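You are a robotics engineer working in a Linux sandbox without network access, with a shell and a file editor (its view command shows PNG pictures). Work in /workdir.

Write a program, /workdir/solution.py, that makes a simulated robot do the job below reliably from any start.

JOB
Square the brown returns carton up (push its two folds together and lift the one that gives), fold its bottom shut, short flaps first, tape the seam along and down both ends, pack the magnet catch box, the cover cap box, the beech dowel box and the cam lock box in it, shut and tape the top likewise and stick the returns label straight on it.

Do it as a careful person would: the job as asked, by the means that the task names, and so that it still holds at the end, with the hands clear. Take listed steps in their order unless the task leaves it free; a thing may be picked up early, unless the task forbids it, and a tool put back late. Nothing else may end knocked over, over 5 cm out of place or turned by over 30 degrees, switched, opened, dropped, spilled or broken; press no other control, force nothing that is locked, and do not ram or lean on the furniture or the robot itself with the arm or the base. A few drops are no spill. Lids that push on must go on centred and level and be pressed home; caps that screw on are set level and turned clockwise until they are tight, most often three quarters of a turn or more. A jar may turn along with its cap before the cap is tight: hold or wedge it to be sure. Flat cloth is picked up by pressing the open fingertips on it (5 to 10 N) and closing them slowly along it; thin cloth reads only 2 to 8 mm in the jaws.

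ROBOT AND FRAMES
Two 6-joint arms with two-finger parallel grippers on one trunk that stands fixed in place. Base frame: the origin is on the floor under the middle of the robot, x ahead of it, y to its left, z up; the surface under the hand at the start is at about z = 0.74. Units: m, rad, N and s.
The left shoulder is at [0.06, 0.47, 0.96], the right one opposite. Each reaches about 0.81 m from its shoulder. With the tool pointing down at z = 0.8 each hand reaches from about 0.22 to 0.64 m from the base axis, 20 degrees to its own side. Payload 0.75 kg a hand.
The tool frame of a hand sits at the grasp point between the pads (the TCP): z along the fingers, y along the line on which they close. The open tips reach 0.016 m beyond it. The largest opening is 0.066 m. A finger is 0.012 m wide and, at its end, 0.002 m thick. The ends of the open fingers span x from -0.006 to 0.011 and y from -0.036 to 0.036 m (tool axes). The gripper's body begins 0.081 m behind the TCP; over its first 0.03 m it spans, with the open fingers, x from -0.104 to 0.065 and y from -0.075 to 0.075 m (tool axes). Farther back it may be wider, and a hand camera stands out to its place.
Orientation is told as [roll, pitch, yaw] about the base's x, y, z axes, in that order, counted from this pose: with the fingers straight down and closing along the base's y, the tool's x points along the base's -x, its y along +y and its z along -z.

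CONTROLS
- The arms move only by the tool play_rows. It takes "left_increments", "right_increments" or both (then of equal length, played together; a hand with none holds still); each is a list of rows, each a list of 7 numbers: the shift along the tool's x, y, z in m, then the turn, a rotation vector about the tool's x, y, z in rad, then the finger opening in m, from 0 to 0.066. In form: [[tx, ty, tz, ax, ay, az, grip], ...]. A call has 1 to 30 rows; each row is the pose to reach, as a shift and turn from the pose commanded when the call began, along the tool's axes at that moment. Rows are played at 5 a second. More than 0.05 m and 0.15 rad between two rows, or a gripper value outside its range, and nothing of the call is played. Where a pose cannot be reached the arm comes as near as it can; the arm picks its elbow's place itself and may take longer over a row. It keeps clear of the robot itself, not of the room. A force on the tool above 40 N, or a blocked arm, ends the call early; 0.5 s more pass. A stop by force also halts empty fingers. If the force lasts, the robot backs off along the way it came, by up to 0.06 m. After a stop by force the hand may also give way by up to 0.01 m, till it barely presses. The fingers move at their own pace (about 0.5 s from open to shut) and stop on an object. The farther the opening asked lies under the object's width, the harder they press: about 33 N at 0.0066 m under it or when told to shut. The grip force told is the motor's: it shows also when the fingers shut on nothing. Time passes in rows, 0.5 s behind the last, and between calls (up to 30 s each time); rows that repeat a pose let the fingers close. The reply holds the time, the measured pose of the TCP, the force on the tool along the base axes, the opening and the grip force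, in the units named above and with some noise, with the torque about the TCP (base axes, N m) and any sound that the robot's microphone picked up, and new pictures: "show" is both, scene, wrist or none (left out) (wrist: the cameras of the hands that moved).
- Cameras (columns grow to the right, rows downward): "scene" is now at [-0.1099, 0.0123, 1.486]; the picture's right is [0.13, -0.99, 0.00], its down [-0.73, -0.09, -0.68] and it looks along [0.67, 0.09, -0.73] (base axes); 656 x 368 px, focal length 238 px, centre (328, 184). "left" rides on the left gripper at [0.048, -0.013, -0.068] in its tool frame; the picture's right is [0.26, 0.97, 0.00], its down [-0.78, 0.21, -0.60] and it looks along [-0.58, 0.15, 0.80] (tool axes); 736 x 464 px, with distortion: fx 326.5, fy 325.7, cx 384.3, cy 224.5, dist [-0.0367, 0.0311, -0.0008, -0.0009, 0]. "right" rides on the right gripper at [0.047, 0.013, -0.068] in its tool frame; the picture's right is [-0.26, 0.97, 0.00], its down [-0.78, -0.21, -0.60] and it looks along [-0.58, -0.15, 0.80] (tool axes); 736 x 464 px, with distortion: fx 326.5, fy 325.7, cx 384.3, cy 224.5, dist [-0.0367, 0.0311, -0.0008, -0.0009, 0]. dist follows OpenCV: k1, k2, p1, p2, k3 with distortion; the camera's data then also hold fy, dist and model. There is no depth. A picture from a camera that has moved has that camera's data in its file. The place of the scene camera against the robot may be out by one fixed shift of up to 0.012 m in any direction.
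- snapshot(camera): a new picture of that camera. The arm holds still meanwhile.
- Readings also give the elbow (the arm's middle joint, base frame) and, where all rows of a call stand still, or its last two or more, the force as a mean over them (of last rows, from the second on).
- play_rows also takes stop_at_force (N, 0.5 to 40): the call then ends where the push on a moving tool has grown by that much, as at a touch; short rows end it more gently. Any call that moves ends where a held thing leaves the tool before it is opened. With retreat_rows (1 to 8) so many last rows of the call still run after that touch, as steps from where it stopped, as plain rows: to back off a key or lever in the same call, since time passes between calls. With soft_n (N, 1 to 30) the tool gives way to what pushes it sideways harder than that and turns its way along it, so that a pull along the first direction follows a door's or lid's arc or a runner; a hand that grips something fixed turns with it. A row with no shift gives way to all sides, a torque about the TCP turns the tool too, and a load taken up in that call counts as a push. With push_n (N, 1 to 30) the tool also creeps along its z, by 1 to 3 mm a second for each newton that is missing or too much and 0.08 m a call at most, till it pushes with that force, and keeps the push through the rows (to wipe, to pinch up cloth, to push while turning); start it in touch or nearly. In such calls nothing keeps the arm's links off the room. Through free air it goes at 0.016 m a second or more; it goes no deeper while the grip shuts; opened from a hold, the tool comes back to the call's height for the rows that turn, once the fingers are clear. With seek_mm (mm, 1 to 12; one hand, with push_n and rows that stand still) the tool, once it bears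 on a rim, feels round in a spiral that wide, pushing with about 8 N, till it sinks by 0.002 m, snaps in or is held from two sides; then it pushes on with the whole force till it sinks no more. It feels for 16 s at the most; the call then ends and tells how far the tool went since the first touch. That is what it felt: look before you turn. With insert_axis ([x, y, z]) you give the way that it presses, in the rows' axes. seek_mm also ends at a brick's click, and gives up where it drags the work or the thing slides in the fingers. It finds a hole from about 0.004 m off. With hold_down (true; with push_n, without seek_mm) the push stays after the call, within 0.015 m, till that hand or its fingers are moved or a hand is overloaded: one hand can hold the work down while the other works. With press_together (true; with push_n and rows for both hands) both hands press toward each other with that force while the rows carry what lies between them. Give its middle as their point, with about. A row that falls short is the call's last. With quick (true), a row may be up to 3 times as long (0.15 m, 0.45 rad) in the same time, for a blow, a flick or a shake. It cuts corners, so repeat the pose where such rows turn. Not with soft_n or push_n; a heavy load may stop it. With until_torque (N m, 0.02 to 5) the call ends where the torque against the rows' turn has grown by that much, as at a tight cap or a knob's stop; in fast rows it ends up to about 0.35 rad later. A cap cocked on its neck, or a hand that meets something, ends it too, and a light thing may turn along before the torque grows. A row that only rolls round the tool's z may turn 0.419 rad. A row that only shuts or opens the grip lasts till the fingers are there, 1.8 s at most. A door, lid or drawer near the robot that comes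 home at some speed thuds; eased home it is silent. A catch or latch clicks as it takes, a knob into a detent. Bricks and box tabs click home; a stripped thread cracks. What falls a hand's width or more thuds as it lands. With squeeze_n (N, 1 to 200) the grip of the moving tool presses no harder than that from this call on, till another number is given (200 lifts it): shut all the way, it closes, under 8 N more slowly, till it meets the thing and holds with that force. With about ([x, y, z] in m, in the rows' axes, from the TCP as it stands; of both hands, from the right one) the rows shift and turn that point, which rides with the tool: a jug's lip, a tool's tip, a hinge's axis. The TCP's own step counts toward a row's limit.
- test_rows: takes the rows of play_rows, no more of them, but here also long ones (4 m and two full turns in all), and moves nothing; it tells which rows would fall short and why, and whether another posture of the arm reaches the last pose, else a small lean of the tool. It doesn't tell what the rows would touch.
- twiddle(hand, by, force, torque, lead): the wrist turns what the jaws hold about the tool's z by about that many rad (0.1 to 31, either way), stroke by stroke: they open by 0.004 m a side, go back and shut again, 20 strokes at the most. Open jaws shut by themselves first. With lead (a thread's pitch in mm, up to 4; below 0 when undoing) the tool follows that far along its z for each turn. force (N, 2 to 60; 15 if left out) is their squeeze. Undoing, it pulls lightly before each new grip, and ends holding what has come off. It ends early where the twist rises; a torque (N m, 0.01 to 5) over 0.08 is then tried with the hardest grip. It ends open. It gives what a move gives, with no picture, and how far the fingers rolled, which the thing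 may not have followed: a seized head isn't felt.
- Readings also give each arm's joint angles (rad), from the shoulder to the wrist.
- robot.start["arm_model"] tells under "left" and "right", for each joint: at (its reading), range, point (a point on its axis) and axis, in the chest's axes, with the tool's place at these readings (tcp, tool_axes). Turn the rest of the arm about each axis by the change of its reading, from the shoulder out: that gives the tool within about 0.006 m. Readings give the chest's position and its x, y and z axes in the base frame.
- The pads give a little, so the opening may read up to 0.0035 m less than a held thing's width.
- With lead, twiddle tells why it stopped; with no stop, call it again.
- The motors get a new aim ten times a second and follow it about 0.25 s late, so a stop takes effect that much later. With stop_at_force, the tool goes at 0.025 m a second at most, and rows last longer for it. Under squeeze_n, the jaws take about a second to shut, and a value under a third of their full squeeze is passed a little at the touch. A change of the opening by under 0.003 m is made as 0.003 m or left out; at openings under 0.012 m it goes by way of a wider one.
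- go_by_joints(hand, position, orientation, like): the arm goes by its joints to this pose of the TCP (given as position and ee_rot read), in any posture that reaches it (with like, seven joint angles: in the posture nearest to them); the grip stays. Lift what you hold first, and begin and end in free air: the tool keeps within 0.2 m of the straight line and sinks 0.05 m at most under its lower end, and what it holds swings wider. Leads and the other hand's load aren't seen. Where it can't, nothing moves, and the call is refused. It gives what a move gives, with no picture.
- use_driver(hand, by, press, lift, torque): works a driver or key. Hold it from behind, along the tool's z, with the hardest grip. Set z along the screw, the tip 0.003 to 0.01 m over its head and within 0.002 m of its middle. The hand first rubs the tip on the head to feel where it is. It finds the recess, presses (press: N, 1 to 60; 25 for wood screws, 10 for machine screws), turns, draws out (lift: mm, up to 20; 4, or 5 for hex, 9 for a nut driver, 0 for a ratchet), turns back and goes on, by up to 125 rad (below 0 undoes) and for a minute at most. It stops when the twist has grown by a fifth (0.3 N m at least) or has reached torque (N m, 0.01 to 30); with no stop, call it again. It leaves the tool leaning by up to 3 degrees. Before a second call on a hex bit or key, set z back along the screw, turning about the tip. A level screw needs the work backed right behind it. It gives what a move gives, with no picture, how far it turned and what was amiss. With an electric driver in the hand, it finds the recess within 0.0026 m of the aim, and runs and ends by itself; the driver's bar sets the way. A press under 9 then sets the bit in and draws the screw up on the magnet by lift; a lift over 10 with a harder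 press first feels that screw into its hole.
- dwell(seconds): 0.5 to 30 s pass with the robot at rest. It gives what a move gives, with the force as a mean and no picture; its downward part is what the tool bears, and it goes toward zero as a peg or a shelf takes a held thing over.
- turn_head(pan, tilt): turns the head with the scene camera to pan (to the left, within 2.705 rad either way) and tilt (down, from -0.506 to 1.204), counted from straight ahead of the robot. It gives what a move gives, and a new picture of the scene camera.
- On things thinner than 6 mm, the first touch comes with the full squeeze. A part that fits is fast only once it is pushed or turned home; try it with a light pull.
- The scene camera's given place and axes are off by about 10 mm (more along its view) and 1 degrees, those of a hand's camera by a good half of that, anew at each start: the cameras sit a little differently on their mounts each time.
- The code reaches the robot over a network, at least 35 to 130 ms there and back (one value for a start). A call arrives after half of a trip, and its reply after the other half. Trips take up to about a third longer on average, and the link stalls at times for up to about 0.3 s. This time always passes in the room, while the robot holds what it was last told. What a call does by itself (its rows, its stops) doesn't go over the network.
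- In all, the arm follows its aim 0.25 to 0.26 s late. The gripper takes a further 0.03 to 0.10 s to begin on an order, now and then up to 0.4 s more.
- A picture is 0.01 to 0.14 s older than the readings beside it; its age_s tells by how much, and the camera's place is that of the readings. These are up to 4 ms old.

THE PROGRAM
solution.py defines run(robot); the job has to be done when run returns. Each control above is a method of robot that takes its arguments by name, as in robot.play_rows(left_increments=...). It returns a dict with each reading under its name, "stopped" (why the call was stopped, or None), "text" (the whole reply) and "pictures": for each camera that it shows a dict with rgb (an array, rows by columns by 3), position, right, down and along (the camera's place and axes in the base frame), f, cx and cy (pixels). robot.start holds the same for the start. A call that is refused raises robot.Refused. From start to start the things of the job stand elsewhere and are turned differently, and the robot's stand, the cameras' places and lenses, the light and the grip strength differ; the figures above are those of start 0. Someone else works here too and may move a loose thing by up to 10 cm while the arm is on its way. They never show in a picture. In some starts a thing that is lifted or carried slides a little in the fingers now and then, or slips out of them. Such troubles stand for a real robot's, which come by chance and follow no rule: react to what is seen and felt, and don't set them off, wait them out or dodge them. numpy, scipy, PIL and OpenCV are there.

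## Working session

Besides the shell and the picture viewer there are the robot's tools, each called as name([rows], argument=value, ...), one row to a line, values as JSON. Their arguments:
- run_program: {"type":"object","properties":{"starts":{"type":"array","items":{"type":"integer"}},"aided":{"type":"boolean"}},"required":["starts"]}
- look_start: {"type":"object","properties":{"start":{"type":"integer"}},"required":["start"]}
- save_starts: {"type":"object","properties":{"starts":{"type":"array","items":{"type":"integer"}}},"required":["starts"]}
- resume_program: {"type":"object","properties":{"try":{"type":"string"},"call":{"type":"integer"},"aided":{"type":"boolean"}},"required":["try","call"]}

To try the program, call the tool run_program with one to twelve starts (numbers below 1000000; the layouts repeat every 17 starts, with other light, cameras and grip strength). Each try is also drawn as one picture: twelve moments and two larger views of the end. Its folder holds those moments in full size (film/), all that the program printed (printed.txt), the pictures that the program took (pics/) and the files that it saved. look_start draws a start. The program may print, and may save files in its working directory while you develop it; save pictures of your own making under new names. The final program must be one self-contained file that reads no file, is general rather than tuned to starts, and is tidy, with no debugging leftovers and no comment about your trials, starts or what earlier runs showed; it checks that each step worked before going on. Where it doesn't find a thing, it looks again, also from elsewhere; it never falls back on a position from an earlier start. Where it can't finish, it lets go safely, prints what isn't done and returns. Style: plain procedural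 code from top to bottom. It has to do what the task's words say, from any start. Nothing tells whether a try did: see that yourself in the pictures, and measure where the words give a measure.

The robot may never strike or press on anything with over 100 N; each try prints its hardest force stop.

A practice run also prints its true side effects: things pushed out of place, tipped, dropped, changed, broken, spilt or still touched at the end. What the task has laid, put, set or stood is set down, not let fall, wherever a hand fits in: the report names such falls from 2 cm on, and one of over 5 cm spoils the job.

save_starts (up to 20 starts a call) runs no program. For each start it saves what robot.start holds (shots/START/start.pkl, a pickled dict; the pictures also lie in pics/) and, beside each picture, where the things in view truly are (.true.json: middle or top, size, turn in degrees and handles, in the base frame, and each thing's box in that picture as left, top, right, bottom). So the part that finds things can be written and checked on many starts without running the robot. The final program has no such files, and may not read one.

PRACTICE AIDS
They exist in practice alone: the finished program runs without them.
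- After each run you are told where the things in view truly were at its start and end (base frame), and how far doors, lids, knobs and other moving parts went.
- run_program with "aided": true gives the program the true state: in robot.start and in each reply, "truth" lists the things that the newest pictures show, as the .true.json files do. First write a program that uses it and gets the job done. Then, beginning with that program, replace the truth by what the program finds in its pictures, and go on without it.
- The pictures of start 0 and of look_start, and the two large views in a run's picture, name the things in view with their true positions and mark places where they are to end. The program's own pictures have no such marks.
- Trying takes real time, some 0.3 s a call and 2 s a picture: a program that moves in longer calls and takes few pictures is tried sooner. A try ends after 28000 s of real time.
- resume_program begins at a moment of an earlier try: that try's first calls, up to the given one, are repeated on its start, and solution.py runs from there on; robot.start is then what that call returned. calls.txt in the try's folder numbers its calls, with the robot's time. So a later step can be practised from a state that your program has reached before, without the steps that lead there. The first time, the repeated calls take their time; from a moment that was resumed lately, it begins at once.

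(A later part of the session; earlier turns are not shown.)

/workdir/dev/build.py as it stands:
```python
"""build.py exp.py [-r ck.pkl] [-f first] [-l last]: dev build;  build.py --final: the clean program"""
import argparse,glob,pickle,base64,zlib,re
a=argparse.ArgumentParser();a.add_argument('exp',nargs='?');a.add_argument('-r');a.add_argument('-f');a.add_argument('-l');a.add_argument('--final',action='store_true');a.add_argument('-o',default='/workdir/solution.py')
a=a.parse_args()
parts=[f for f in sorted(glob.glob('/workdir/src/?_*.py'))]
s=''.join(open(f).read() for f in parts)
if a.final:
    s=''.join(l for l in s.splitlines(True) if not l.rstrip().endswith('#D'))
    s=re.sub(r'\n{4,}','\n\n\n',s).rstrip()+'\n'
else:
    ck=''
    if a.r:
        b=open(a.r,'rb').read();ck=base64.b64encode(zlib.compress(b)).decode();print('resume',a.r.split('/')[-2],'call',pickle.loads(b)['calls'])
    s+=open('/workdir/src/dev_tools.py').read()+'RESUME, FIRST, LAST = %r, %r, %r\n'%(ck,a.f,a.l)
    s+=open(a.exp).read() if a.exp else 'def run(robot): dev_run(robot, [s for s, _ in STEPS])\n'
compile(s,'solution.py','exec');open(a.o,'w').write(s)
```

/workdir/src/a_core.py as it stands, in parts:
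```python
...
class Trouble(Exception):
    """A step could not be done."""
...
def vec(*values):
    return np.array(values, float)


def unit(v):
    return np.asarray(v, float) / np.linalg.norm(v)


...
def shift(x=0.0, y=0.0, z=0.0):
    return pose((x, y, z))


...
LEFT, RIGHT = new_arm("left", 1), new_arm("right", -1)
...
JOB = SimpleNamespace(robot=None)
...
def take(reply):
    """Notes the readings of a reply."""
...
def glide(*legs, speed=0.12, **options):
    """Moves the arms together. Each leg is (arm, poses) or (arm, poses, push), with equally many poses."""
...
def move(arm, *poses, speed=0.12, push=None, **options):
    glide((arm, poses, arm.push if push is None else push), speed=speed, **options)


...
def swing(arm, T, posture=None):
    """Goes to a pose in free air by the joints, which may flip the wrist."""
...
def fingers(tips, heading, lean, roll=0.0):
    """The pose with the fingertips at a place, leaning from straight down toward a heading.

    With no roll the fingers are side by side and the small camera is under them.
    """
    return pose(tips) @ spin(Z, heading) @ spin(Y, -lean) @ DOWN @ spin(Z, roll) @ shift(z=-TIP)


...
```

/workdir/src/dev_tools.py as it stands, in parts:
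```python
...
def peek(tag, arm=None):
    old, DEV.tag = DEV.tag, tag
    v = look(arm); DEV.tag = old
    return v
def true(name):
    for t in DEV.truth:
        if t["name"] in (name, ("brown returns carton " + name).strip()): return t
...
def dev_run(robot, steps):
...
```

```bash
cd /workdir; cat > dev/x4.py <<'E'
def now():
    w = true("left wall") or true("right wall")
    return w["now"] if w else 180 - true("back wall")["now"]
def cor(p, heading, lean): return fingers(p, heading, lean) @ shift(0.006, 0, 0)
def low(a, lean): return cor((0, a, 0.012 * math.sin(math.radians(lean))), -90, lean)
def rfold(aL, phi): f = math.radians(phi); return vec(0, aL - 0.21 - 0.15 * math.cos(f), 0.004 + 0.15 * math.sin(f))
def opened():
    F = JOB.flat; d = F[:3, 1]
    lp = lambda a, z=0: F @ shift(z=z) @ low(a, 25)
    rp = lambda a, z=0: F @ cor((-0.015, a, 0.006 + z), 90, 30)
    RIGHT.grip = 0.015
    swing(LEFT, lp(0.12, 0.08)); swing(RIGHT, rp(-0.27, 0.08))
    glide((LEFT, [lp(0.113, 0.03), lp(0.111, 0)]), (RIGHT, [rp(-0.265, 0.03), rp(-0.261, 0)]), speed=0.06)
    glide((LEFT, [lp(0.105)], -3 * Z), (RIGHT, [rp(-0.255)], -3 * Z), speed=0.02)
    glide((LEFT, [lp(0.105)] * 4, -4 * Z - 10 * d), (RIGHT, [rp(-0.255)] * 4, -3 * Z + 10 * d))
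    glide((LEFT, [lp(0.105)] * 3), (RIGHT, [rp(-0.255, 0.011)] * 3, 10 * d), speed=0.03)
    for f in (14, 19, 24):
        glide((LEFT, [LEFT.goal] * 3, -5 * Z - f * d), (RIGHT, [RIGHT.goal] * 3, f * d)); peek("f%d" % f)
        if now() > 4: break
    else: raise Trouble("shut")
def arc(F, keys, f, n=4):
    L, R = [], []
    for phi, aL, ll, rl in np.linspace(*keys, n + 1)[1:]:
        r = rfold(aL, phi); L.append(F @ low(aL + 0.002, ll)); R.append(F @ cor(r + vec(-0.015, 0, 0.001), 90, rl))
    d = F[:3, :3] @ unit(vec(0, aL, 0.004) - r)
    glide((LEFT, L, -f * d * (1, 1, 0) - 2 * Z), (RIGHT, R, f * d), speed=0.05)
def upright():
    F = JOB.flat
    K = [(5, 0.105, 25, 30), (20, 0.097, 25, 30), (60, 0.03, 35, 30), (97, -0.04, 48, 30)]
    for k0, k1, f in zip(K, K[1:], (7, 4, 4)):
        arc(F, (k0, k1), f); peek("phi%d" % k1[0])
    JOB.aL = -0.04
def press(top):
    F, aL = JOB.flat, JOB.aL; d = F[:3, 1]
    rp = lambda phi: F @ cor(rfold(aL, phi) + vec(-0.015, 0, 0.001), 90, 30)
    move(RIGHT, rp(97), rp(97), push=-8 * Z + 2 * d)
    move(LEFT, F @ shift(z=0.01) @ low(aL + 0.04, 48), F @ shift(z=0.2) @ low(aL + 0.14, 48), push=0 * Z); peek("alone")
    move(RIGHT, *[rp(p) for p in np.linspace(97, top, 8)], push=-5 * Z + 1 * d, speed=0.05); peek("top%d" % top)
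    move(RIGHT, *[rp(p) for p in np.linspace(top, 97, 8)], push=-2 * Z, speed=0.05); peek("back")
    move(RIGHT, *[rp(p) for p in np.linspace(97, 60, 4)], push=0 * Z, speed=0.04)
    move(RIGHT, shift(*(0.03 * Z - 0.03 * d)) @ RIGHT.goal); peek("free")
    take(JOB.robot.dwell(seconds=10)); peek("later")
def over(): press(TOP)
TOP = 140
def run(robot): dev_run(robot, [calibrate, opened, upright, over])
E
python3 dev/build.py dev/x4.py -r runs/011_start3/ck_sq.pkl -f opened
```

```text
resume 011_start3 call 47
```

resume_program(try="011_start3", call=47, aided=true)

```text
start 3: the program ran to its end; ended at 73 s after 11 calls; force stops 1, the hardest at 40 N; side effects: returns is still touched; returns right is still touched; returns back is still touched; returns left is still touched; picture: runs/019_start3/film.png
truly, at the start (base frame, m): brown returns carton middle [0.41, 0.005, 0.742], turned -90.0 degrees; magnet catch box middle [0.447, 0.315, 0.767], turned 159.0 degrees; brown returns carton inside top [0.365, 0.005, 0.818], turned -90.0 degrees; cover cap box middle [0.35, 0.353, 0.767], turned 159.0 degrees; beech dowel box middle [0.412, 0.225, 0.767], turned 159.0 degrees; cam lock box middle [0.315, 0.263, 0.767], turned 159.0 degrees; returns label middle [0.514, -0.335, 0.815], turned -90.0 degrees; returns board middle [0.381, 0.289, 0.744], turned 159.0 degrees; brown returns carton back bottom flap middle [0.321, -0.145, 0.751], turned to 0.0 degrees (shut 90.0, open 0.0); brown returns carton front bottom flap middle [0.321, 0.005, 0.742], turned to 0.0 degrees (shut 90.0, open 0.0); brown returns carton back wall middle [0.41, -0.145, 0.751], turned to 178.0 degrees (shut 90.0, open 0.0); brown returns carton left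 bottom flap middle [0.325, 0.035, 0.748], turned to 0.0 degrees (shut 90.0, open 0.0); brown returns carton left wall middle [0.41, 0.035, 0.748], turned to 2.0 degrees (shut 90.0, open 0.0); brown returns carton back top flap middle [0.499, -0.145, 0.751], turned to 0.0 degrees (shut 90.0, open 0.0); brown returns carton front top flap middle [0.499, 0.005, 0.742], turned to 0.0 degrees (shut 90.0, open 0.0); brown returns carton left top flap middle [0.495, 0.035, 0.748], turned to 0.0 degrees (shut 90.0, open 0.0)
truly, at the end (base frame, m): brown returns carton middle [0.42, -0.024, 0.767], turned -91.0 degrees; magnet catch box middle [0.447, 0.315, 0.767], turned 159.0 degrees; brown returns carton inside top [0.374, -0.007, 0.841], turned -91.0 degrees; cover cap box middle [0.35, 0.353, 0.767], turned 159.0 degrees; beech dowel box middle [0.412, 0.225, 0.767], turned 159.0 degrees; cam lock box middle [0.315, 0.263, 0.767], turned 159.0 degrees; returns label middle [0.514, -0.335, 0.815], turned -90.0 degrees; brown returns carton left wall middle [0.42, 0.01, 0.775], turned to 8.6 degrees (shut 90.0, open 0.0); brown returns carton right wall middle [0.417, -0.197, 0.816], turned to 8.6 degrees (shut 90.0, open 0.0); brown returns carton right bottom flap middle [0.332, -0.196, 0.814], turned to 0.1 degrees (shut 90.0, open 0.0); brown returns carton left bottom flap middle [0.335, 0.011, 0.773], turned to 0.0 degrees (shut 90.0, open 0.0); brown returns carton left top flap middle [0.505, 0.009, 0.777], turned to 0.0 degrees (shut 90.0, open 0.0); brown returns carton back wall middle [0.417, -0.163, 0.824], turned to 171.4 degrees (shut 90.0, open 0.0); brown returns carton right top flap middle [0.502, -0.197, 0.818], turned to -0.0 degrees (shut 90.0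, open 0.0); brown returns carton back bottom flap middle [0.329, -0.162, 0.822], turned to 0.0 degrees (shut 90.0, open 0.0); brown returns carton front bottom flap middle [0.331, -0.023, 0.765], turned to 0.2 degrees (shut 90.0, open 0.0)
truly, parts that move: brown returns carton back bottom flap turns from 90 (shut) to 0 (open) degrees: 0 at the start, 0 to 0 on the way, 0 at the end; brown returns carton front bottom flap turns from 90 (shut) to 0 (open) degrees: 0 at the start, 0 to 0.2 on the way, 0.2 at the end; brown returns carton back wall turns from 90 (shut) to 0 (open) degrees: 178 at the start, 171.4 to 178 on the way, 171.4 at the end; brown returns carton left bottom flap turns from 90 (shut) to 0 (open) degrees: 0 at the start, 0 to 0 on the way, 0 at the end; brown returns carton left wall turns from 90 (shut) to 0 (open) degrees: 2 at the start, 2 to 8.6 on the way, 8.6 at the end; brown returns carton back top flap turns from 90 (shut) to 0 (open) degrees: 0 at the start, 0 to 0 on the way, 0 at the end; brown returns carton front top flap turns from 90 (shut) to 0 (open) degrees: 0 at the start, 0 to 0 on the way, 0 at the end; brown returns carton left top flap turns from 90 (shut) to 0 (open) degrees: 0 at the start, 0 to 0 on the way, 0 at the end
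, 1, 0) - 2 * Z), (RIGHT, R, f * d), speed=0.05)
    ~~~~~^^^^^^^^^^^^^^^^^^^^^^^^^^^^^^^^^^^^^^^^^^^^^^^^^^^^^^^^^^^^^^^^^^^^^^
  File "solution.py", line 264, in glide
    send(arms, [commands_for(*each) for each in zip(arms, tracks, pushes)], **options)
    ~~~~^^^^^^^^^^^^^^^^^^^^^^^^^^^^^^^^^^^^^^^^^^^^^^^^^^^^^^^^^^^^^^^^^^^^^^^^^^^^^^
  File "solution.py", line 249, in send
    raise Trouble(reply["stopped"])
<run_path>.Trouble: stopped in row 9 (left hand): the force on the tool passed its limit at 40 N (the readings are from after the stop); the commanded pose is now the measured one
```

```bash
cd /workdir; dev/lg 019 opened 140 | head -40; python3 dev/mont.py runs/019_start3/v*s_*.pkl -k 170 50 490 250 -s 1.5
```

```text
== opened call 47 t=0 real 0
    48 l p[0.406 0.132 0.823] e[-0.7 -0.3 0.7] r[-0.0 -0.1 0.1] f[-7 6 2] w66.0 q[0.6 0.5 1.8 0.6 0.7 -1.3]
    49 r p[0.395 -0.268 0.825] e[1.3 0.3 2.1] r[-0.1 -0.3 0.1] f[-5 -2 2] w66.0 q[0.3 0.3 2.1 0.8 0.7 -1.9]
    50 l p[0.407 0.123 0.746] e[0.6 -0.8 3.7] r[-0.1 -0.2 -0.3] f[-6 5 3] w66.0 q[0.6 0.6 1.8 0.7 0.5 -1.5]
    50 r p[0.397 -0.258 0.747] e[3.8 1.3 3.9] r[0.1 -0.9 0.2] f[-6 -3 8] w15.0 q[0.3 0.5 2.1 1.0 0.6 -2.1]
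    51 l p[0.407 0.123 0.745] e[1.1 4.9 2.2] r[0.5 0.1 -0.5] f[-10 14 15] w66.0 q[0.6 0.7 1.8 0.7 0.5 -1.5]
    51 r p[0.398 -0.258 0.746] e[4.4 -4.4 3.4] r[0.0 -0.8 -0.0] f[-11 -14 20] w15.6 q[0.3 0.5 2.1 1.0 0.6 -2.1]
    52 l p[0.407 0.117 0.745] e[1.2 -0.2 3.0] r[0.4 -0.2 -1.0] f[-5 15 14] w66.0 q[0.6 0.7 1.7 0.7 0.5 -1.4]
    52 r p[0.397 -0.247 0.747] e[3.6 5.7 4.2] r[0.4 -0.7 -0.3] f[-3 -6 8] w15.0 q[0.3 0.5 2.1 1.0 0.6 -2.1]
    53 l p[0.406 0.114 0.745] e[-0.3 -3.8 2.8] r[0.2 -0.0 -0.4] f[-5 11 8] w66.0 q[0.7 0.7 1.7 0.7 0.5 -1.4]
    53 r p[0.390 -0.249 0.753] e[-3.0 4.1 -0.6] r[-0.0 0.6 0.8] f[4 -4 -6] w15.0 q[0.3 0.5 2.1 1.0 0.6 -2.1]
    54 l p[0.406 0.114 0.745] e[-0.5 -3.7 2.3] r[0.2 -0.1 -0.6] f[-5 16 11] w66.0 q[0.7 0.7 1.7 0.7 0.5 -1.4]
    54 r p[0.390 -0.249 0.755] e[-3.6 4.1 1.2] r[0.0 0.5 1.1] f[7 -9 -6] w15.0 q[0.3 0.5 2.1 1.0 0.6 -2.1]
  v001s_f14 t=69 K[0.408 -0.069 0.750] x[0.01 1.00 0.01] z[1.00 -0.01 0.01] phi=4.1 
== upright call 55 t=69 real 15
    56 l p[0.406 0.113 0.745] e[-0.3 1.1 3.0] r[0.2 -0.2 -0.7] f[-7 15 8] w66.0 q[0.7 0.7 1.7 0.7 0.5 -1.4]
    56 r p[0.392 -0.248 0.792] e[-1.2 3.9 -1.2] r[-0.2 0.1 0.7] f[-0 -3 -5] w15.0 q[0.3 0.4 2.1 0.9 0.7 -1.9]
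  v002s_phi20 t=71 K[0.409 -0.069 0.768] x[0.01 1.00 -0.09] z[1.00 -0.01 0.01] phi=4.5 
    58 l p[0.416 0.082 0.746] e[9.0 37.3 3.3] r[4.3 -0.7 -0.3] f[2 -2 4] w66.0 q[0.7 0.7 1.7 0.9 0.5 -1.6]
    58 r p[0.398 -0.267 0.844] e[4.5 -13.4 -27.5] r[-0.6 -1.0 0.1] f[1 -4 3] w15.0 q[0.3 0.2 2.1 0.7 0.8 -1.8]
    !! stopped in row 9 (left hand): the force on the tool passed its limit at 40 N (the readings are from after the stop); the commanded po
Traceback (most recent call last):
  File "solution.py", line 665, in dev_run
    s()
    ~^^
  File "solution.py", line 702, in upright
    arc(F, (k0, k1), f); peek("phi%d" % k1[0])
    ~~~^^^^^^^^^^^^^^^^
  File "solution.py", line 697, in arc
    glide((LEFT, L, -f * d * (1, 1, 0) - 2 * Z), (RIGHT, R, f * d), speed=0.05)
    ~~~~~^^^^^^^^^^^^^^^^^^^^^^^^^^^^^^^^^^^^^^^^^^^^^^^^^^^^^^^^^^^^^^^^^^^^^^
  File "solution.py", line 264, in glide
    send(arms, [commands_for(*each) for each in zip(arms, tracks, pushes)], **options)
    ~~~~^^^^^^^^^^^^^^^^^^^^^^^^^^^^^^^^^^^^^^^^^^^^^^^^^^^^^^^^^^^^^^^^^^^^^^^^^^^^^^
  File "solution.py", line 249, in send
    raise Trouble(reply["stopped"])
<run_path>.Trouble: stopped in row 9 (left hand): the force on the tool passed its limit at 40 N (the readings are from after the stop); the
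```

```bash
cd /workdir; ls runs/019_start3 runs/019_start3/film; cat runs/019_start3/calls.txt | tail -14 | cut -c1-200; python3 dev/mont.py runs/019_start3/v*s_*.pkl -k 170 50 490 250 -s 1.5
```

```text
runs/019_start3:
calls.txt
ck_opened.pkl
ck_upright.pkl
film
film.png
log.txt
pics
printed.txt
rows.pkl
solution.py
v001s_f14.pkl
v002s_phi20.pkl

runs/019_start3/film:
00_58s.png
01_58s.png
02_58s.png
03_58s.png
04_64s.png
05_64s.png
06_69s.png
07_69s.png
08_71s.png
09_71s.png
10_73s.png
11_73s.png
45 56.0 s snapshot
46 57.9 s go_by_joints
47 58.0 s snapshot
48 60.1 s go_by_joints
49 62.1 s go_by_joints
50 64.3 s play_rows
51 65.3 s play_rows
52 66.7 s play_rows
53 68.0 s play_rows
54 69.2 s play_rows
55 69.3 s snapshot
56 71.0 s play_rows
57 71.0 s snapshot
58 73.3 s play_rows
```

View /workdir/runs/019_start3/film.png

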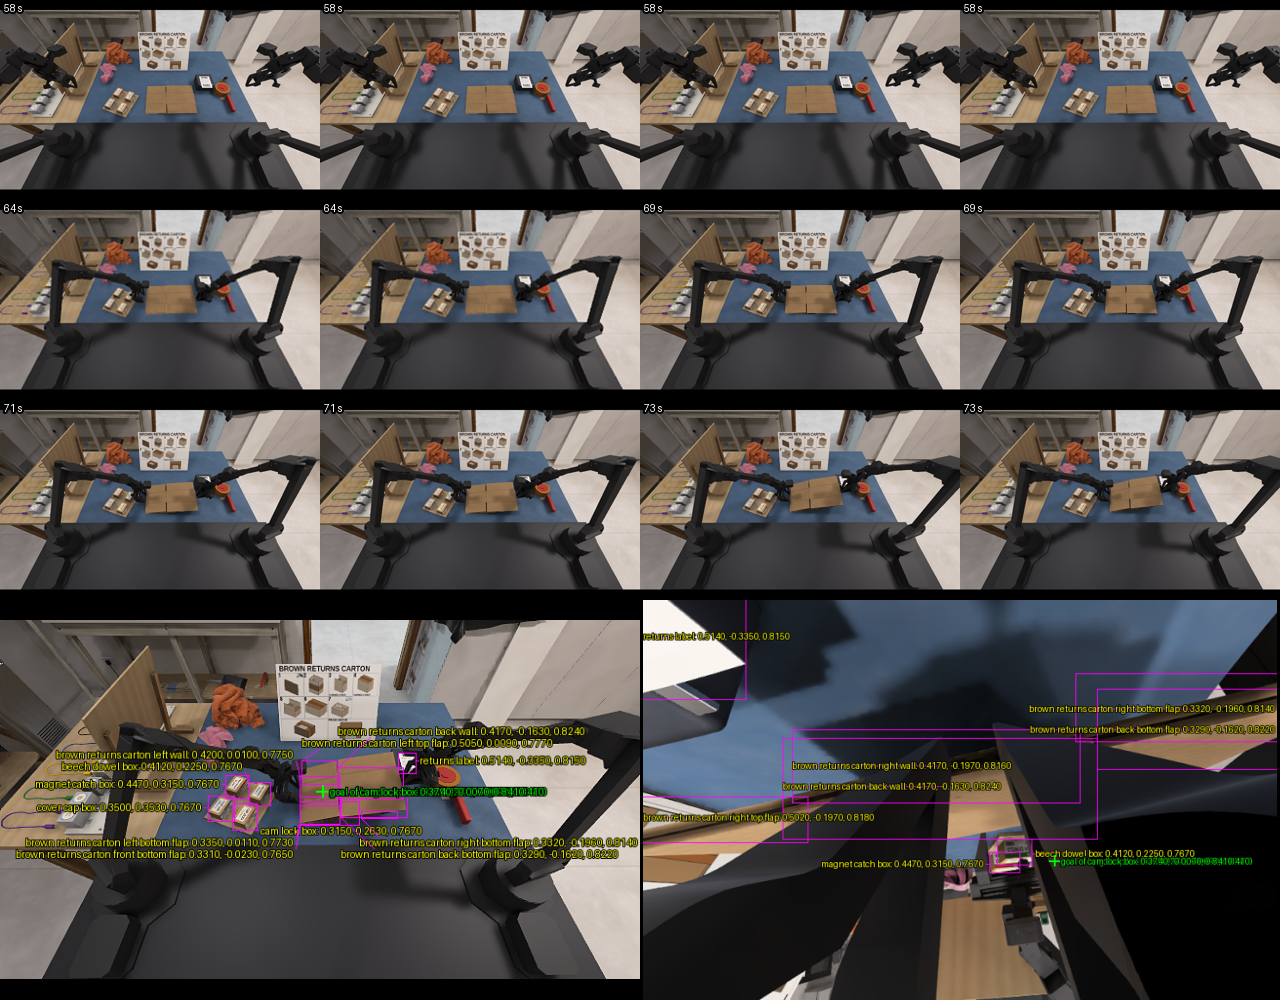

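```bash
cd /workdir; cat > dev/x5.py <<'E'
def now():
    w = true("left wall") or true("right wall")
    return w["now"] if w else 180 - true("back wall")["now"]
def cor(p, heading, lean): return fingers(p, heading, lean) @ shift(0.006, 0, 0)
def low(a, lean): return cor((0, a, 0.012 * math.sin(math.radians(lean))), -90, lean)
def opened():
    F = JOB.flat; d = F[:3, 1]
    lp = lambda a, z=0: F @ shift(z=z) @ low(a, 25)
    rp = lambda a, z=0: F @ cor((-0.015, a, 0.006 + z), 90, 30)
    RIGHT.grip = 0.015
    swing(LEFT, lp(0.12, 0.08)); swing(RIGHT, rp(-0.27, 0.08))
    glide((LEFT, [lp(0.113, 0.03), lp(0.111, 0)]), (RIGHT, [rp(-0.265, 0.03), rp(-0.261, 0)]), speed=0.06)
    glide((LEFT, [lp(0.105)], -3 * Z), (RIGHT, [rp(-0.255)], -3 * Z), speed=0.02)
    glide((LEFT, [lp(0.105)] * 4, -4 * Z - 10 * d), (RIGHT, [rp(-0.255)] * 4, -3 * Z + 10 * d))
    glide((LEFT, [lp(0.105)] * 3), (RIGHT, [rp(-0.255, 0.011)] * 3, 10 * d), speed=0.03)
    peek("a", LEFT); peek("a", RIGHT)
    for f, z in ((14, 0.011), (14, 0.011), (18, 0.011), (18, 0.011), (18, 0.02), (18, 0.03), (22, 0.03), (22, 0.04)):
        glide((LEFT, [LEFT.goal] * 3, -5 * Z - f * d), (RIGHT, [rp(-0.255, z)] * 3, f * d)); peek("f%d" % f)
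    peek("b", LEFT); peek("b", RIGHT)
def run(robot): dev_run(robot, [calibrate, opened])
E
python3 dev/build.py dev/x5.py -r runs/011_start3/ck_sq.pkl -f opened
```

```text
resume 011_start3 call 47
```

resume_program(try="011_start3", call=47, aided=true)

```text
start 3: the program ran to its end; ended at 78 s after 26 calls; force stops 0; side effects: returns is still touched; returns right is still touched; returns back is still touched; returns left is still touched; picture: runs/020_start3/film.png
truly, at the start (base frame, m): brown returns carton middle [0.41, 0.005, 0.742], turned -90.0 degrees; magnet catch box middle [0.447, 0.315, 0.767], turned 159.0 degrees; brown returns carton inside top [0.365, 0.005, 0.818], turned -90.0 degrees; cover cap box middle [0.35, 0.353, 0.767], turned 159.0 degrees; beech dowel box middle [0.412, 0.225, 0.767], turned 159.0 degrees; cam lock box middle [0.315, 0.263, 0.767], turned 159.0 degrees; returns label middle [0.514, -0.335, 0.815], turned -90.0 degrees; returns board middle [0.381, 0.289, 0.744], turned 159.0 degrees; brown returns carton back bottom flap middle [0.321, -0.145, 0.751], turned to 0.0 degrees (shut 90.0, open 0.0); brown returns carton front bottom flap middle [0.321, 0.005, 0.742], turned to 0.0 degrees (shut 90.0, open 0.0); brown returns carton back wall middle [0.41, -0.145, 0.751], turned to 178.0 degrees (shut 90.0, open 0.0); brown returns carton left bottom flap middle [0.325, 0.035, 0.748], turned to 0.0 degrees (shut 90.0, open 0.0); brown returns carton left wall middle [0.41, 0.035, 0.748], turned to 2.0 degrees (shut 90.0, open 0.0); brown returns carton back top flap middle [0.499, -0.145, 0.751], turned to 0.0 degrees (shut 90.0, open 0.0); brown returns carton front top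 flap middle [0.499, 0.005, 0.742], turned to 0.0 degrees (shut 90.0, open 0.0); brown returns carton left top flap middle [0.495, 0.035, 0.748], turned to 0.0 degrees (shut 90.0, open 0.0)
truly, at the end (base frame, m): brown returns carton middle [0.409, 0.004, 0.743], turned -91.0 degrees; magnet catch box middle [0.447, 0.315, 0.767], turned 159.0 degrees; brown returns carton inside top [0.364, 0.004, 0.819], turned -91.0 degrees; cover cap box middle [0.35, 0.353, 0.767], turned 159.0 degrees; beech dowel box middle [0.412, 0.225, 0.767], turned 159.0 degrees; cam lock box middle [0.315, 0.263, 0.767], turned 159.0 degrees; returns label middle [0.514, -0.335, 0.815], turned -90.0 degrees; brown returns carton left wall middle [0.409, 0.038, 0.768], turned to 16.7 degrees (shut 90.0, open 0.0); brown returns carton right wall middle [0.405, -0.173, 0.763], turned to 16.7 degrees (shut 90.0, open 0.0); brown returns carton right bottom flap middle [0.321, -0.172, 0.763], turned to 0.1 degrees (shut 90.0, open 0.0); brown returns carton back wall middle [0.406, -0.14, 0.789], turned to 163.3 degrees (shut 90.0, open 0.0); brown returns carton left bottom flap middle [0.324, 0.039, 0.768], turned to 0.0 degrees (shut 90.0, open 0.0); brown returns carton left top flap middle [0.494, 0.036, 0.769], turned to 0.0 degrees (shut 90.0, open 0.0); brown returns carton right top flap middle [0.49, -0.175, 0.764], turned to -0.0 degrees (shut 90.0, open 0.0); brown returns carton back bottom flap middle [0.317, -0.138, 0.788], turned to 0.0 degrees (shut 90.0, open 0.0); brown returns carton front bottom flap middle [0.32, 0.006, 0.743], turned to 0.5 degrees (shut 90.0, open 0.0)
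truly, parts that move: brown returns carton back bottom flap turns from 90 (shut) to 0 (open) degrees: 0 at the start, 0 to 0 on the way, 0 at the end; brown returns carton front bottom flap turns from 90 (shut) to 0 (open) degrees: 0 at the start, 0 to 0.5 on the way, 0.5 at the end; brown returns carton back wall turns from 90 (shut) to 0 (open) degrees: 178 at the start, 163.3 to 178 on the way, 163.3 at the end; brown returns carton left bottom flap turns from 90 (shut) to 0 (open) degrees: 0 at the start, 0 to 0 on the way, 0 at the end; brown returns carton left wall turns from 90 (shut) to 0 (open) degrees: 2 at the start, 2 to 16.7 on the way, 16.7 at the end; brown returns carton back top flap turns from 90 (shut) to 0 (open) degrees: 0 at the start, 0 to 0 on the way, 0 at the end; brown returns carton front top flap turns from 90 (shut) to 0 (open) degrees: 0 at the start, 0 to 0 on the way, 0 at the end; brown returns carton left top flap turns from 90 (shut) to 0 (open) degrees: 0 at the start, 0 to 0 on the way, 0 at the end
```

```bash
cd /workdir; dev/lg 020 opened 100 | tail -n +12 | head -40; python3 dev/mont.py runs/020_start3/v*[lr]_*.pkl -f -s 0.8
```

```text
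  v001l_a t=68 
  v002r_a t=68 
    56 l p[0.405 0.113 0.745] e[-1.2 -4.4 2.3] r[0.2 -0.1 -0.7] f[-4 15 10] w66.0 q[0.7 0.7 1.7 0.7 
    56 r p[0.390 -0.250 0.755] e[-3.2 3.3 0.7] r[-0.3 0.5 0.7] f[3 -9 -6] w15.0 q[0.3 0.5 2.1 1.0 0.
  v003s_f14 t=69 K[0.408 -0.069 0.750] x[0.01 1.00 0.00] z[1.00 -0.01 0.01] phi=3.5 
    58 l p[0.405 0.113 0.745] e[-0.9 -4.6 2.6] r[0.2 -0.1 -0.7] f[-4 16 11] w66.0 q[0.7 0.7 1.7 0.7 
    58 r p[0.390 -0.250 0.755] e[-3.2 3.3 0.7] r[-0.3 0.5 0.7] f[4 -8 -6] w15.0 q[0.3 0.5 2.1 1.0 0.
  v004s_f14 t=71 K[0.408 -0.069 0.750] x[0.01 1.00 0.01] z[1.00 -0.01 0.01] phi=4.1 
    60 l p[0.406 0.113 0.745] e[-0.6 -4.8 2.8] r[-0.1 -0.1 -0.9] f[-4 20 13] w66.0 q[0.7 0.7 1.7 0.7
    60 r p[0.389 -0.250 0.755] e[-4.1 3.7 1.3] r[-0.1 0.7 1.0] f[3 -13 -5] w15.0 q[0.3 0.5 2.1 1.0 0
  v005s_f18 t=72 K[0.407 -0.069 0.750] x[0.02 1.00 0.00] z[1.00 -0.02 0.01] phi=4.3 
    62 l p[0.406 0.113 0.745] e[-0.6 -4.8 2.8] r[-0.1 -0.1 -0.9] f[-4 21 14] w66.0 q[0.7 0.7 1.7 0.7
    62 r p[0.389 -0.250 0.755] e[-4.1 3.7 1.3] r[-0.1 0.7 1.0] f[2 -14 -6] w15.0 q[0.3 0.5 2.1 1.0 0
  v006s_f18 t=73 K[0.407 -0.069 0.750] x[0.02 1.00 0.00] z[1.00 -0.02 0.01] phi=4.4 
    64 l p[0.406 0.113 0.745] e[-0.6 -4.6 2.7] r[-0.0 -0.1 -0.9] f[-4 21 14] w66.0 q[0.7 0.7 1.7 0.7
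    64 r p[0.390 -0.249 0.765] e[-3.5 4.2 1.7] r[0.0 0.5 1.1] f[4 -10 -5] w15.0 q[0.3 0.5 2.1 0.9 0.
  v007s_f18 t=74 K[0.407 -0.069 0.755] x[0.02 1.00 0.00] z[1.00 -0.02 0.01] phi=8.1 
    66 l p[0.406 0.113 0.745] e[-0.6 -4.6 2.7] r[-0.0 -0.1 -0.9] f[-4 21 13] w66.0 q[0.7 0.7 1.7 0.7
    66 r p[0.390 -0.247 0.774] e[-3.3 5.7 1.5] r[0.2 0.4 0.9] f[4 -10 -6] w15.0 q[0.3 0.4 2.1 0.9 0.
  v008s_f18 t=76 K[0.407 -0.068 0.760] x[0.02 1.00 0.01] z[1.00 -0.02 0.01] phi=11.6 
    68 l p[0.405 0.113 0.745] e[-1.3 -4.8 2.6] r[0.2 -0.1 -1.1] f[-5 25 9] w66.0 q[0.7 0.7 1.7 0.7 0
    68 r p[0.389 -0.247 0.776] e[-4.6 6.2 2.9] r[0.2 0.6 1.1] f[3 -14 -4] w14.8 q[0.3 0.4 2.1 0.9 0.
  v009s_f22 t=77 K[0.407 -0.068 0.761] x[0.02 1.00 0.01] z[1.00 -0.02 0.01] phi=12.6 
    70 l p[0.405 0.112 0.745] e[-1.1 -5.9 2.6] r[-0.1 -0.0 -0.9] f[-5 21 6] w66.0 q[0.7 0.7 1.7 0.7 
    70 r p[0.389 -0.245 0.787] e[-4.0 7.9 3.7] r[0.3 0.1 1.1] f[2 -12 -4] w15.0 q[0.3 0.4 2.1 0.9 0.
  v010s_f22 t=78 K[0.407 -0.068 0.766] x[0.02 1.00 0.01] z[1.00 -0.02 0.01] phi=16.7 
  v011l_b t=78 
  v012r_b t=78 
== end call 73 t=78 real 39
```

View /workdir/dev/v.png

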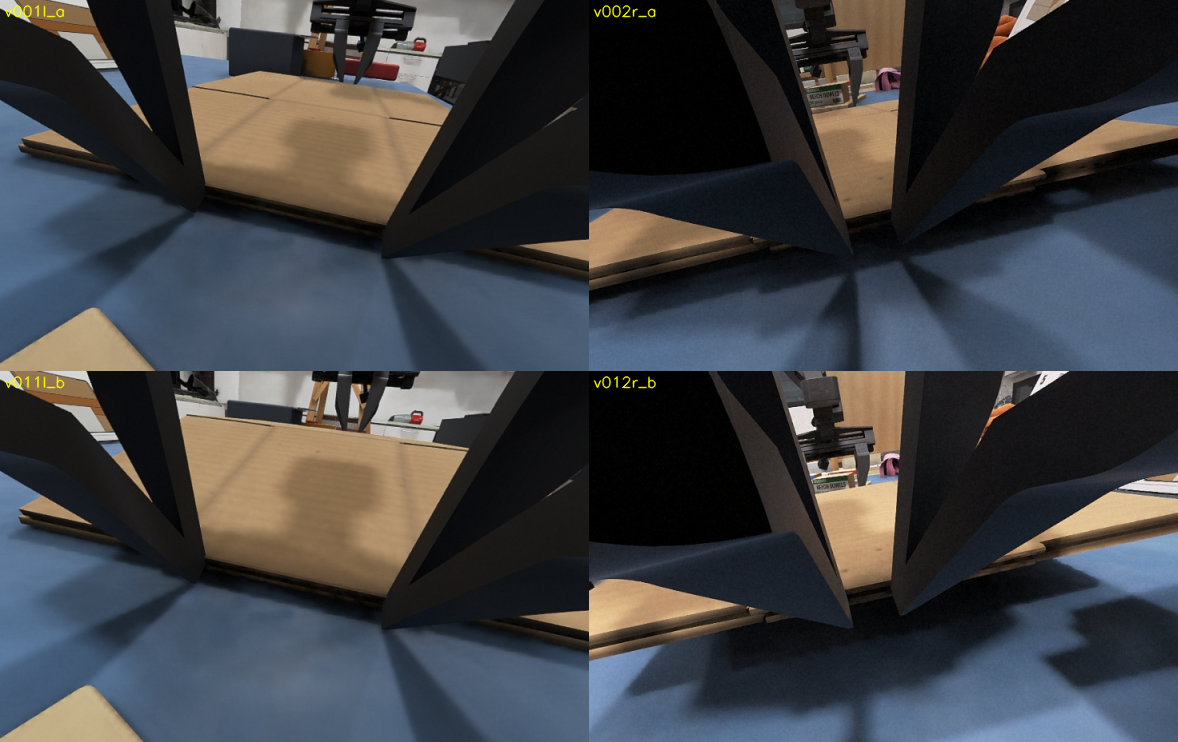

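```bash
cd /workdir; python3 - <<'E'
s=open('dev/x4.py').read()
a=s.index("    for f in (14, 19, 24):"); b=s.index("def arc(")
s=s[:a]+"""    glide((LEFT, [LEFT.goal] * 3, -5 * Z - 19 * d), (RIGHT, [RIGHT.goal] * 3, 19 * d))
    glide((LEFT, [LEFT.goal]), (RIGHT, [rp(-0.250, 0.045)]), speed=0.02); peek("f")
    if now() < 14: raise Trouble("shut")
"""+s[b:]
s=s.replace("K = [(5, 0.105, 25, 30), (20, 0.097, 25, 30), (60, 0.03, 35, 30), (97, -0.04, 48, 30)]","K = [(18, 0.103, 25, 30), (35, 0.095, 25, 30), (60, 0.04, 30, 30), (97, -0.04, 48, 30)]").replace("(7, 4, 4)","(11, 7, 5)")
s=s.replace("""peek("phi%d" % k1[0])""","""peek("phi%d" % k1[0])
        if now() < k1[0] - 15: raise Trouble("lost")""")
open('dev/x4.py','w').write(s)
E
python3 dev/build.py dev/x4.py -r runs/011_start3/ck_sq.pkl -f opened
```

```text
resume 011_start3 call 47
```

resume_program(try="011_start3", call=47, aided=true)

```text
start 3: the program ran to its end; ended at 78 s after 14 calls; force stops 1, the hardest at 40 N; side effects: returns right is still touched; returns back is still touched; returns left is still touched; picture: runs/021_start3/film.png
truly, at the start (base frame, m): brown returns carton middle [0.41, 0.005, 0.742], turned -90.0 degrees; magnet catch box middle [0.447, 0.315, 0.767], turned 159.0 degrees; brown returns carton inside top [0.365, 0.005, 0.818], turned -90.0 degrees; cover cap box middle [0.35, 0.353, 0.767], turned 159.0 degrees; beech dowel box middle [0.412, 0.225, 0.767], turned 159.0 degrees; cam lock box middle [0.315, 0.263, 0.767], turned 159.0 degrees; returns label middle [0.514, -0.335, 0.815], turned -90.0 degrees; returns board middle [0.381, 0.289, 0.744], turned 159.0 degrees; brown returns carton back bottom flap middle [0.321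, -0.145, 0.751], turned to 0.0 degrees (shut 90.0, open 0.0); brown returns carton front bottom flap middle [0.321, 0.005, 0.742], turned to 0.0 degrees (shut 90.0, open 0.0); brown returns carton back wall middle [0.41, -0.145, 0.751], turned to 178.0 degrees (shut 90.0, open 0.0); brown returns carton left bottom flap middle [0.325, 0.035, 0.748], turned to 0.0 degrees (shut 90.0, open 0.0); brown returns carton left wall middle [0.41, 0.035, 0.748], turned to 2.0 degrees (shut 90.0, open 0.0); brown returns carton back top flap middle [0.499, -0.145, 0.751], turned to 0.0 degrees (shut 90.0, open 0.0); brown returns carton front top flap middle [0.499, 0.005, 0.742], turned to 0.0 degrees (shut 90.0, open 0.0); brown returns carton left top flap middle [0.495, 0.035, 0.748], turned to 0.0 degrees (shut 90.0, open 0.0)
truly, at the end (base frame, m): brown returns carton middle [0.415, -0.089, 0.745], turned -91.0 degrees; magnet catch box middle [0.447, 0.315, 0.767], turned 159.0 degrees; cover cap box middle [0.35, 0.353, 0.767], turned 159.0 degrees; beech dowel box middle [0.412, 0.225, 0.767], turned 159.0 degrees; cam lock box middle [0.315, 0.263, 0.767], turned 159.0 degrees; returns label middle [0.514, -0.335, 0.815], turned -90.0 degrees; brown returns carton left wall middle [0.417, -0.003, 0.822], turned to 75.0 degrees (shut 90.0, open 0.0); brown returns carton right wall middle [0.412, -0.217, 0.815], turned to 75.0 degrees (shut 90.0, open 0.0); brown returns carton left bottom flap middle [0.332, -0.002, 0.822], turned to 0.0 degrees (shut 90.0, open 0.0); brown returns carton left top flap middle [0.502, -0.005, 0.822], turned to 0.0 degrees (shut 90.0, open 0.0); brown returns carton right bottom flap middle [0.328, -0.215, 0.815], turned to 0.1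 degrees (shut 90.0, open 0.0); brown returns carton back wall middle [0.414, -0.131, 0.892], turned to 105.0 degrees (shut 90.0, open 0.0); brown returns carton right top flap middle [0.497, -0.219, 0.815], turned to -0.0 degrees (shut 90.0, open 0.0); brown returns carton back bottom flap middle [0.326, -0.13, 0.893], turned to 0.0 degrees (shut 90.0, open 0.0); brown returns carton front bottom flap middle [0.326, -0.087, 0.745], turned to 0.8 degrees (shut 90.0, open 0.0); brown returns carton front top flap middle [0.504, -0.091, 0.744], turned to 0.0 degrees (shut 90.0, open 0.0)
truly, parts that move: brown returns carton back bottom flap turns from 90 (shut) to 0 (open) degrees: 0 at the start, 0 to 0 on the way, 0 at the end; brown returns carton front bottom flap turns from 90 (shut) to 0 (open) degrees: 0 at the start, 0 to 0.8 on the way, 0.8 at the end; brown returns carton back wall turns from 90 (shut) to 0 (open) degrees: 178 at the start, 104.9 to 178 on the way, 105 at the end; brown returns carton left bottom flap turns from 90 (shut) to 0 (open) degrees: 0 at the start, 0 to 0 on the way, 0 at the end; brown returns carton left wall turns from 90 (shut) to 0 (open) degrees: 2 at the start, 2 to 75.1 on the way, 75 at the end; brown returns carton back top flap turns from 90 (shut) to 0 (open) degrees: 0 at the start, 0 to 0 on the way, 0 at the end; brown returns carton front top flap turns from 90 (shut) to 0 (open) degrees: 0 at the start, 0 to 0 on the way, 0 at the end; brown returns carton left top flap turns from 90 (shut) to 0 (open) degrees: 0 at the start, 0 to 0 on the way, 0 at the end
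, 1, 0) - 2 * Z), (RIGHT, R, f * d), speed=0.05)
    ~~~~~^^^^^^^^^^^^^^^^^^^^^^^^^^^^^^^^^^^^^^^^^^^^^^^^^^^^^^^^^^^^^^^^^^^^^^
  File "solution.py", line 264, in glide
    send(arms, [commands_for(*each) for each in zip(arms, tracks, pushes)], **options)
    ~~~~^^^^^^^^^^^^^^^^^^^^^^^^^^^^^^^^^^^^^^^^^^^^^^^^^^^^^^^^^^^^^^^^^^^^^^^^^^^^^^
  File "solution.py", line 249, in send
    raise Trouble(reply["stopped"])
<run_path>.Trouble: stopped in row 6 (left hand): the force on the tool passed its limit at 40 N (the readings are from after the stop); the commanded pose is now the measured one
```

```bash
cd /workdir; dev/lg 021 opened 100 | tail -n +12 | head -50; python3 dev/mont.py runs/021_start3/v*s_*.pkl -k 170 50 490 250 -s 1.2 -c 3
```

```text
    54 l p[0.405 0.113 0.745] e[-1.2 -4.4 2.3] r[0.2 -0.1 -0.7] f[-0 19 11] w66.0 q[0.7 0.7 1.7 0.7 
    54 r p[0.390 -0.249 0.755] e[-2.9 3.7 1.4] r[-0.1 0.5 0.7] f[4 -14 -7] w14.8 q[0.3 0.5 2.1 1.0 0
    55 l p[0.405 0.113 0.745] e[-0.8 -4.4 2.3] r[0.2 -0.1 -0.5] f[0 17 10] w66.0 q[0.7 0.7 1.7 0.7 0
    55 r p[0.394 -0.242 0.793] e[0.8 6.1 5.0] r[0.1 -0.3 1.1] f[1 -12 -3] w14.8 q[0.3 0.4 2.1 0.9 0.
  v001s_f t=72 K[0.409 -0.065 0.769] x[0.01 1.00 0.01] z[1.00 -0.01 0.01] phi=19.3 
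== upright call 56 t=72 real 20
    57 l p[0.406 0.107 0.746] e[-0.2 -2.5 3.1] r[-0.1 -0.4 -0.7] f[-8 16 6] w66.0 q[0.7 0.7 1.7 0.7 
    57 r p[0.391 -0.233 0.826] e[-2.5 3.1 -2.2] r[-0.2 0.1 0.8] f[-0 -7 -3] w15.0 q[0.4 0.3 2.1 0.8 
  v002s_phi35 t=74 K[0.407 -0.064 0.786] x[0.02 1.00 0.01] z[1.00 -0.02 0.01] phi=33.6 
    59 l p[0.407 0.055 0.746] e[0.2 0.2 2.6] r[0.2 -0.7 -0.6] f[-7 14 8] w66.0 q[0.7 0.7 1.6 0.8 0.5
    59 r p[0.393 -0.243 0.870] e[-0.2 0.0 -2.1] r[-0.4 0.3 0.4] f[0 -3 -3] w15.0 q[0.3 0.2 2.0 0.7 0
  v003s_phi60 t=76 K[0.410 -0.096 0.809] x[0.01 1.00 0.02] z[1.00 -0.01 0.01] phi=57.6 
    61 l p[0.412 0.021 0.747] e[4.9 45.7 4.0] r[9.6 -0.9 -0.3] f[2 -3 1] w66.0 q[0.7 0.8 1.6 1.1 0.5
    61 r p[0.394 -0.237 0.889] e[1.2 -7.4 -2.1] r[-0.4 -0.2 0.5] f[3 -1 3] w15.0 q[0.3 0.2 2.0 0.7 0
    !! stopped in row 6 (left hand): the force on the tool passed its limit at 40 N (the readings ar
Traceback (most recent call last):
  File "solution.py", line 665, in dev_run
    s()
    ~^^
  File "solution.py", line 701, in upright
    arc(F, (k0, k1), f); peek("phi%d" % k1[0])
    ~~~^^^^^^^^^^^^^^^^
  File "solution.py", line 696, in arc
    glide((LEFT, L, -f * d * (1, 1, 0) - 2 * Z), (RIGHT, R, f * d), speed=0.05)
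    ~~~~~^^^^^^^^^^^^^^^^^^^^^^^^^^^^^^^^^^^^^^^^^^^^^^^^^^^^^^^^^^^^^^^^^^^^^^
  File "solution.py", line 264, in glide
    send(arms, [commands_for(*each) for each in zip(arms, tracks, pushes)], **options)
    ~~~~^^^^^^^^^^^^^^^^^^^^^^^^^^^^^^^^^^^^^^^^^^^^^^^^^^^^^^^^^^^^^^^^^^^^^^^^^^^^^^
  File "solution.py", line 249, in send
    raise Trouble(reply["stopped"])
<run_path>.Trouble: stopped in row 6 (left hand): the force on the tool passed its limit at 40 N (th
```

```bash
cd /workdir; python3 - <<'E'
s=open('dev/x4.py').read()
s=s.replace("L.append(F @ low(aL + 0.002, ll))","L.append(F @ shift(z=0.003 + 0.004 * min(1, (phi - 18) / 17)) @ low(aL, ll))").replace("-f * d * (1, 1, 0) - 2 * Z","-f * d")
s=s.replace("vec(-0.015, 0, 0.001)","vec(-0.015, 0, 0.003)")
open('dev/x4.py','w').write(s)
E
python3 dev/build.py dev/x4.py -r runs/021_start3/ck_upright.pkl
```

```text
resume 021_start3 call 56
```

resume_program(try="021_start3", call=56, aided=true)

```text
start 3: the program ran to its end; ended at 105 s after 18 calls; force stops 0; side effects: none; picture: runs/022_start3/film.png
truly, at the start (base frame, m): brown returns carton middle [0.41, 0.005, 0.742], turned -90.0 degrees; magnet catch box middle [0.447, 0.315, 0.767], turned 159.0 degrees; brown returns carton inside top [0.365, 0.005, 0.818], turned -90.0 degrees; cover cap box middle [0.35, 0.353, 0.767], turned 159.0 degrees; beech dowel box middle [0.412, 0.225, 0.767], turned 159.0 degrees; cam lock box middle [0.315, 0.263, 0.767], turned 159.0 degrees; returns label middle [0.514, -0.335, 0.815], turned -90.0 degrees; returns board middle [0.381, 0.289, 0.744], turned 159.0 degrees; brown returns carton back bottom flap middle [0.321, -0.145, 0.751], turned to 0.0 degrees (shut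 90.0, open 0.0); brown returns carton front bottom flap middle [0.321, 0.005, 0.742], turned to 0.0 degrees (shut 90.0, open 0.0); brown returns carton back wall middle [0.41, -0.145, 0.751], turned to 178.0 degrees (shut 90.0, open 0.0); brown returns carton left bottom flap middle [0.325, 0.035, 0.748], turned to 0.0 degrees (shut 90.0, open 0.0); brown returns carton left wall middle [0.41, 0.035, 0.748], turned to 2.0 degrees (shut 90.0, open 0.0); brown returns carton back top flap middle [0.499, -0.145, 0.751], turned to 0.0 degrees (shut 90.0, open 0.0); brown returns carton front top flap middle [0.499, 0.005, 0.742], turned to 0.0 degrees (shut 90.0, open 0.0); brown returns carton left top flap middle [0.495, 0.035, 0.748], turned to 0.0 degrees (shut 90.0, open 0.0)
truly, at the end (base frame, m): brown returns carton middle [0.418, 0.037, 0.742], turned -94.0 degrees; magnet catch box middle [0.447, 0.315, 0.767], turned 159.0 degrees; brown returns carton inside top [0.374, 0.04, 0.818], turned -94.0 degrees; cover cap box middle [0.35, 0.353, 0.767], turned 159.0 degrees; beech dowel box middle [0.412, 0.225, 0.767], turned 159.0 degrees; cam lock box middle [0.315, 0.263, 0.767], turned 159.0 degrees; returns label middle [0.514, -0.335, 0.815], turned -90.0 degrees; brown returns carton left wall middle [0.422, 0.094, 0.802], turned to 49.1 degrees (shut 90.0, open 0.0); brown returns carton left bottom flap middle [0.337, 0.1, 0.802], turned to -0.0 degrees (shut 90.0, open 0.0); brown returns carton left top flap middle [0.507, 0.089, 0.802], turned to -0.0 degrees (shut 90.0, open 0.0); red tape gun middle [0.439, -0.47, 0.769], turned 0.0 degrees; label feeder middle [0.54, -0.335, 0.777], turned -90.0 degrees; brown returns carton back wall middle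 [0.412, -0.061, 0.859], turned to 130.9 degrees (shut 90.0, open 0.0); brown returns carton back bottom flap middle [0.323, -0.055, 0.859], turned to 0.0 degrees (shut 90.0, open 0.0); brown returns carton back top flap middle [0.5, -0.067, 0.859], turned to 0.0 degrees (shut 90.0, open 0.0); brown returns carton front bottom flap middle [0.33, 0.043, 0.742], turned to 0.6 degrees (shut 90.0, open 0.0)
truly, parts that move: brown returns carton back bottom flap turns from 90 (shut) to 0 (open) degrees: 0 at the start, 0 to 0 on the way, 0 at the end; brown returns carton front bottom flap turns from 90 (shut) to 0 (open) degrees: 0 at the start, 0 to 0.7 on the way, 0.6 at the end; brown returns carton back wall turns from 90 (shut) to 0 (open) degrees: 178 at the start, 76.5 to 178 on the way, 130.9 at the end; brown returns carton left bottom flap turns from 90 (shut) to 0 (open) degrees: 0 at the start, 0 to 0 on the way, -0 at the end; brown returns carton left wall turns from 90 (shut) to 0 (open) degrees: 2 at the start, 2 to 103.5 on the way, 49.1 at the end; brown returns carton back top flap turns from 90 (shut) to 0 (open) degrees: 0 at the start, 0 to 0 on the way, 0 at the end; brown returns carton front top flap turns from 90 (shut) to 0 (open) degrees: 0 at the start, 0 to 0 on the way, 0 at the end; brown returns carton left top flap turns from 90 (shut) to 0 (open) degrees: 0 at the start, 0 to 0 on the way, -0 at the end
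```

```bash
cd /workdir; dev/lg 022 upright 100 | grep -v '^    [a-zA-Z~]' | head -40; python3 dev/mont.py runs/022_start3/v*s_*.pkl -k 170 50 490 250 -s 1.2 -c 3
```

```text
== upright call 56 t=0 real 0
    57 l p[0.405 0.104 0.751] e[-1.0 -3.6 1.1] r[0.2 -0.2 -1.1] f[-3 11 -6] w66.0 q[0.7 0.7 1.7 0.7 
    57 r p[0.393 -0.234 0.830] e[-0.1 1.9 -0.5] r[0.0 0.1 0.5] f[-1 -8 -3] w15.0 q[0.4 0.3 2.1 0.8 0
  v001s_phi35 t=74 K[0.406 -0.066 0.790] x[0.02 1.00 0.03] z[1.00 -0.02 0.01] phi=36.5 
    59 l p[0.408 0.047 0.761] e[1.5 -4.9 10.7] r[-0.7 -1.5 -0.6] f[-5 10 2] w66.0 q[0.7 0.7 1.6 0.8 
    59 r p[0.393 -0.244 0.873] e[0.2 -0.3 -0.6] r[-0.4 0.3 0.4] f[0 -3 -2] w15.0 q[0.3 0.2 2.0 0.7 0
  v002s_phi60 t=76 K[0.410 -0.100 0.818] x[0.02 1.00 0.09] z[1.00 -0.02 0.00] phi=64.8 
    61 l p[0.408 -0.032 0.763] e[1.0 -2.6 11.6] r[-0.8 -1.0 -0.4] f[-7 12 3] w66.0 q[0.8 0.9 1.5 1.4
    61 r p[0.394 -0.230 0.895] e[1.1 0.3 1.6] r[-0.1 -0.3 0.1] f[-5 -6 7] w15.0 q[0.4 0.2 2.0 0.7 0.
  v003s_phi97 t=78 K[0.411 -0.132 0.830] x[0.03 0.99 0.12] z[1.00 -0.03 0.00] phi=103.1 
== over call 62 t=78 real 16
    63 r p[0.395 -0.229 0.894] e[1.7 0.7 1.5] r[-0.0 -0.4 0.0] f[-2 -5 19] w14.4 q[0.4 0.2 2.0 0.7 0
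    64 l p[0.407 0.114 0.942] e[0.7 2.9 -2.7] r[0.4 0.3 -0.4] f[3 -2 -4] w66.0 q[0.5 0.3 1.8 1.0 0.8
  v004s_alone t=82 K[0.411 -0.129 0.818] x[0.03 1.00 0.00] z[1.00 -0.03 -0.00] phi=98.0 
    66 r p[0.390 -0.136 0.833] e[-2.8 -2.3 -7.2] r[-0.9 0.9 0.1] f[-4 -5 1] w15.0 q[0.6 0.4 1.9 0.7 
  v005s_top140 t=86 K[0.416 0.002 0.810] x[0.07 1.00 0.00] z[1.00 -0.07 0.00] phi=62.4 
    68 r p[0.391 -0.231 0.887] e[-1.8 -1.2 -5.8] r[-0.7 0.8 0.6] f[7 3 -3] w15.0 q[0.4 0.2 2.0 0.7 0
  v006s_back t=90 K[0.415 -0.012 0.800] x[0.07 1.00 0.00] z[1.00 -0.07 -0.00] phi=49.1 
    70 r p[0.394 -0.324 0.875] e[-0.3 -0.8 0.6] r[-0.0 -0.1 0.0] f[1 1 2] w15.0 q[0.1 0.1 2.1 0.7 0.
    71 r p[0.394 -0.353 0.902] e[-0.0 0.4 -1.4] r[-0.2 -0.2 0.4] f[1 1 -5] w15.0 q[0.0 0.1 2.1 0.6 1
  v007s_free t=94 K[0.415 -0.012 0.800] x[0.07 1.00 0.00] z[1.00 -0.07 0.00] phi=49.1 
  v008s_later t=105 K[0.415 -0.012 0.800] x[0.07 1.00 0.00] z[1.00 -0.07 0.00] phi=49.1 
== end call 74 t=105 real 49
```

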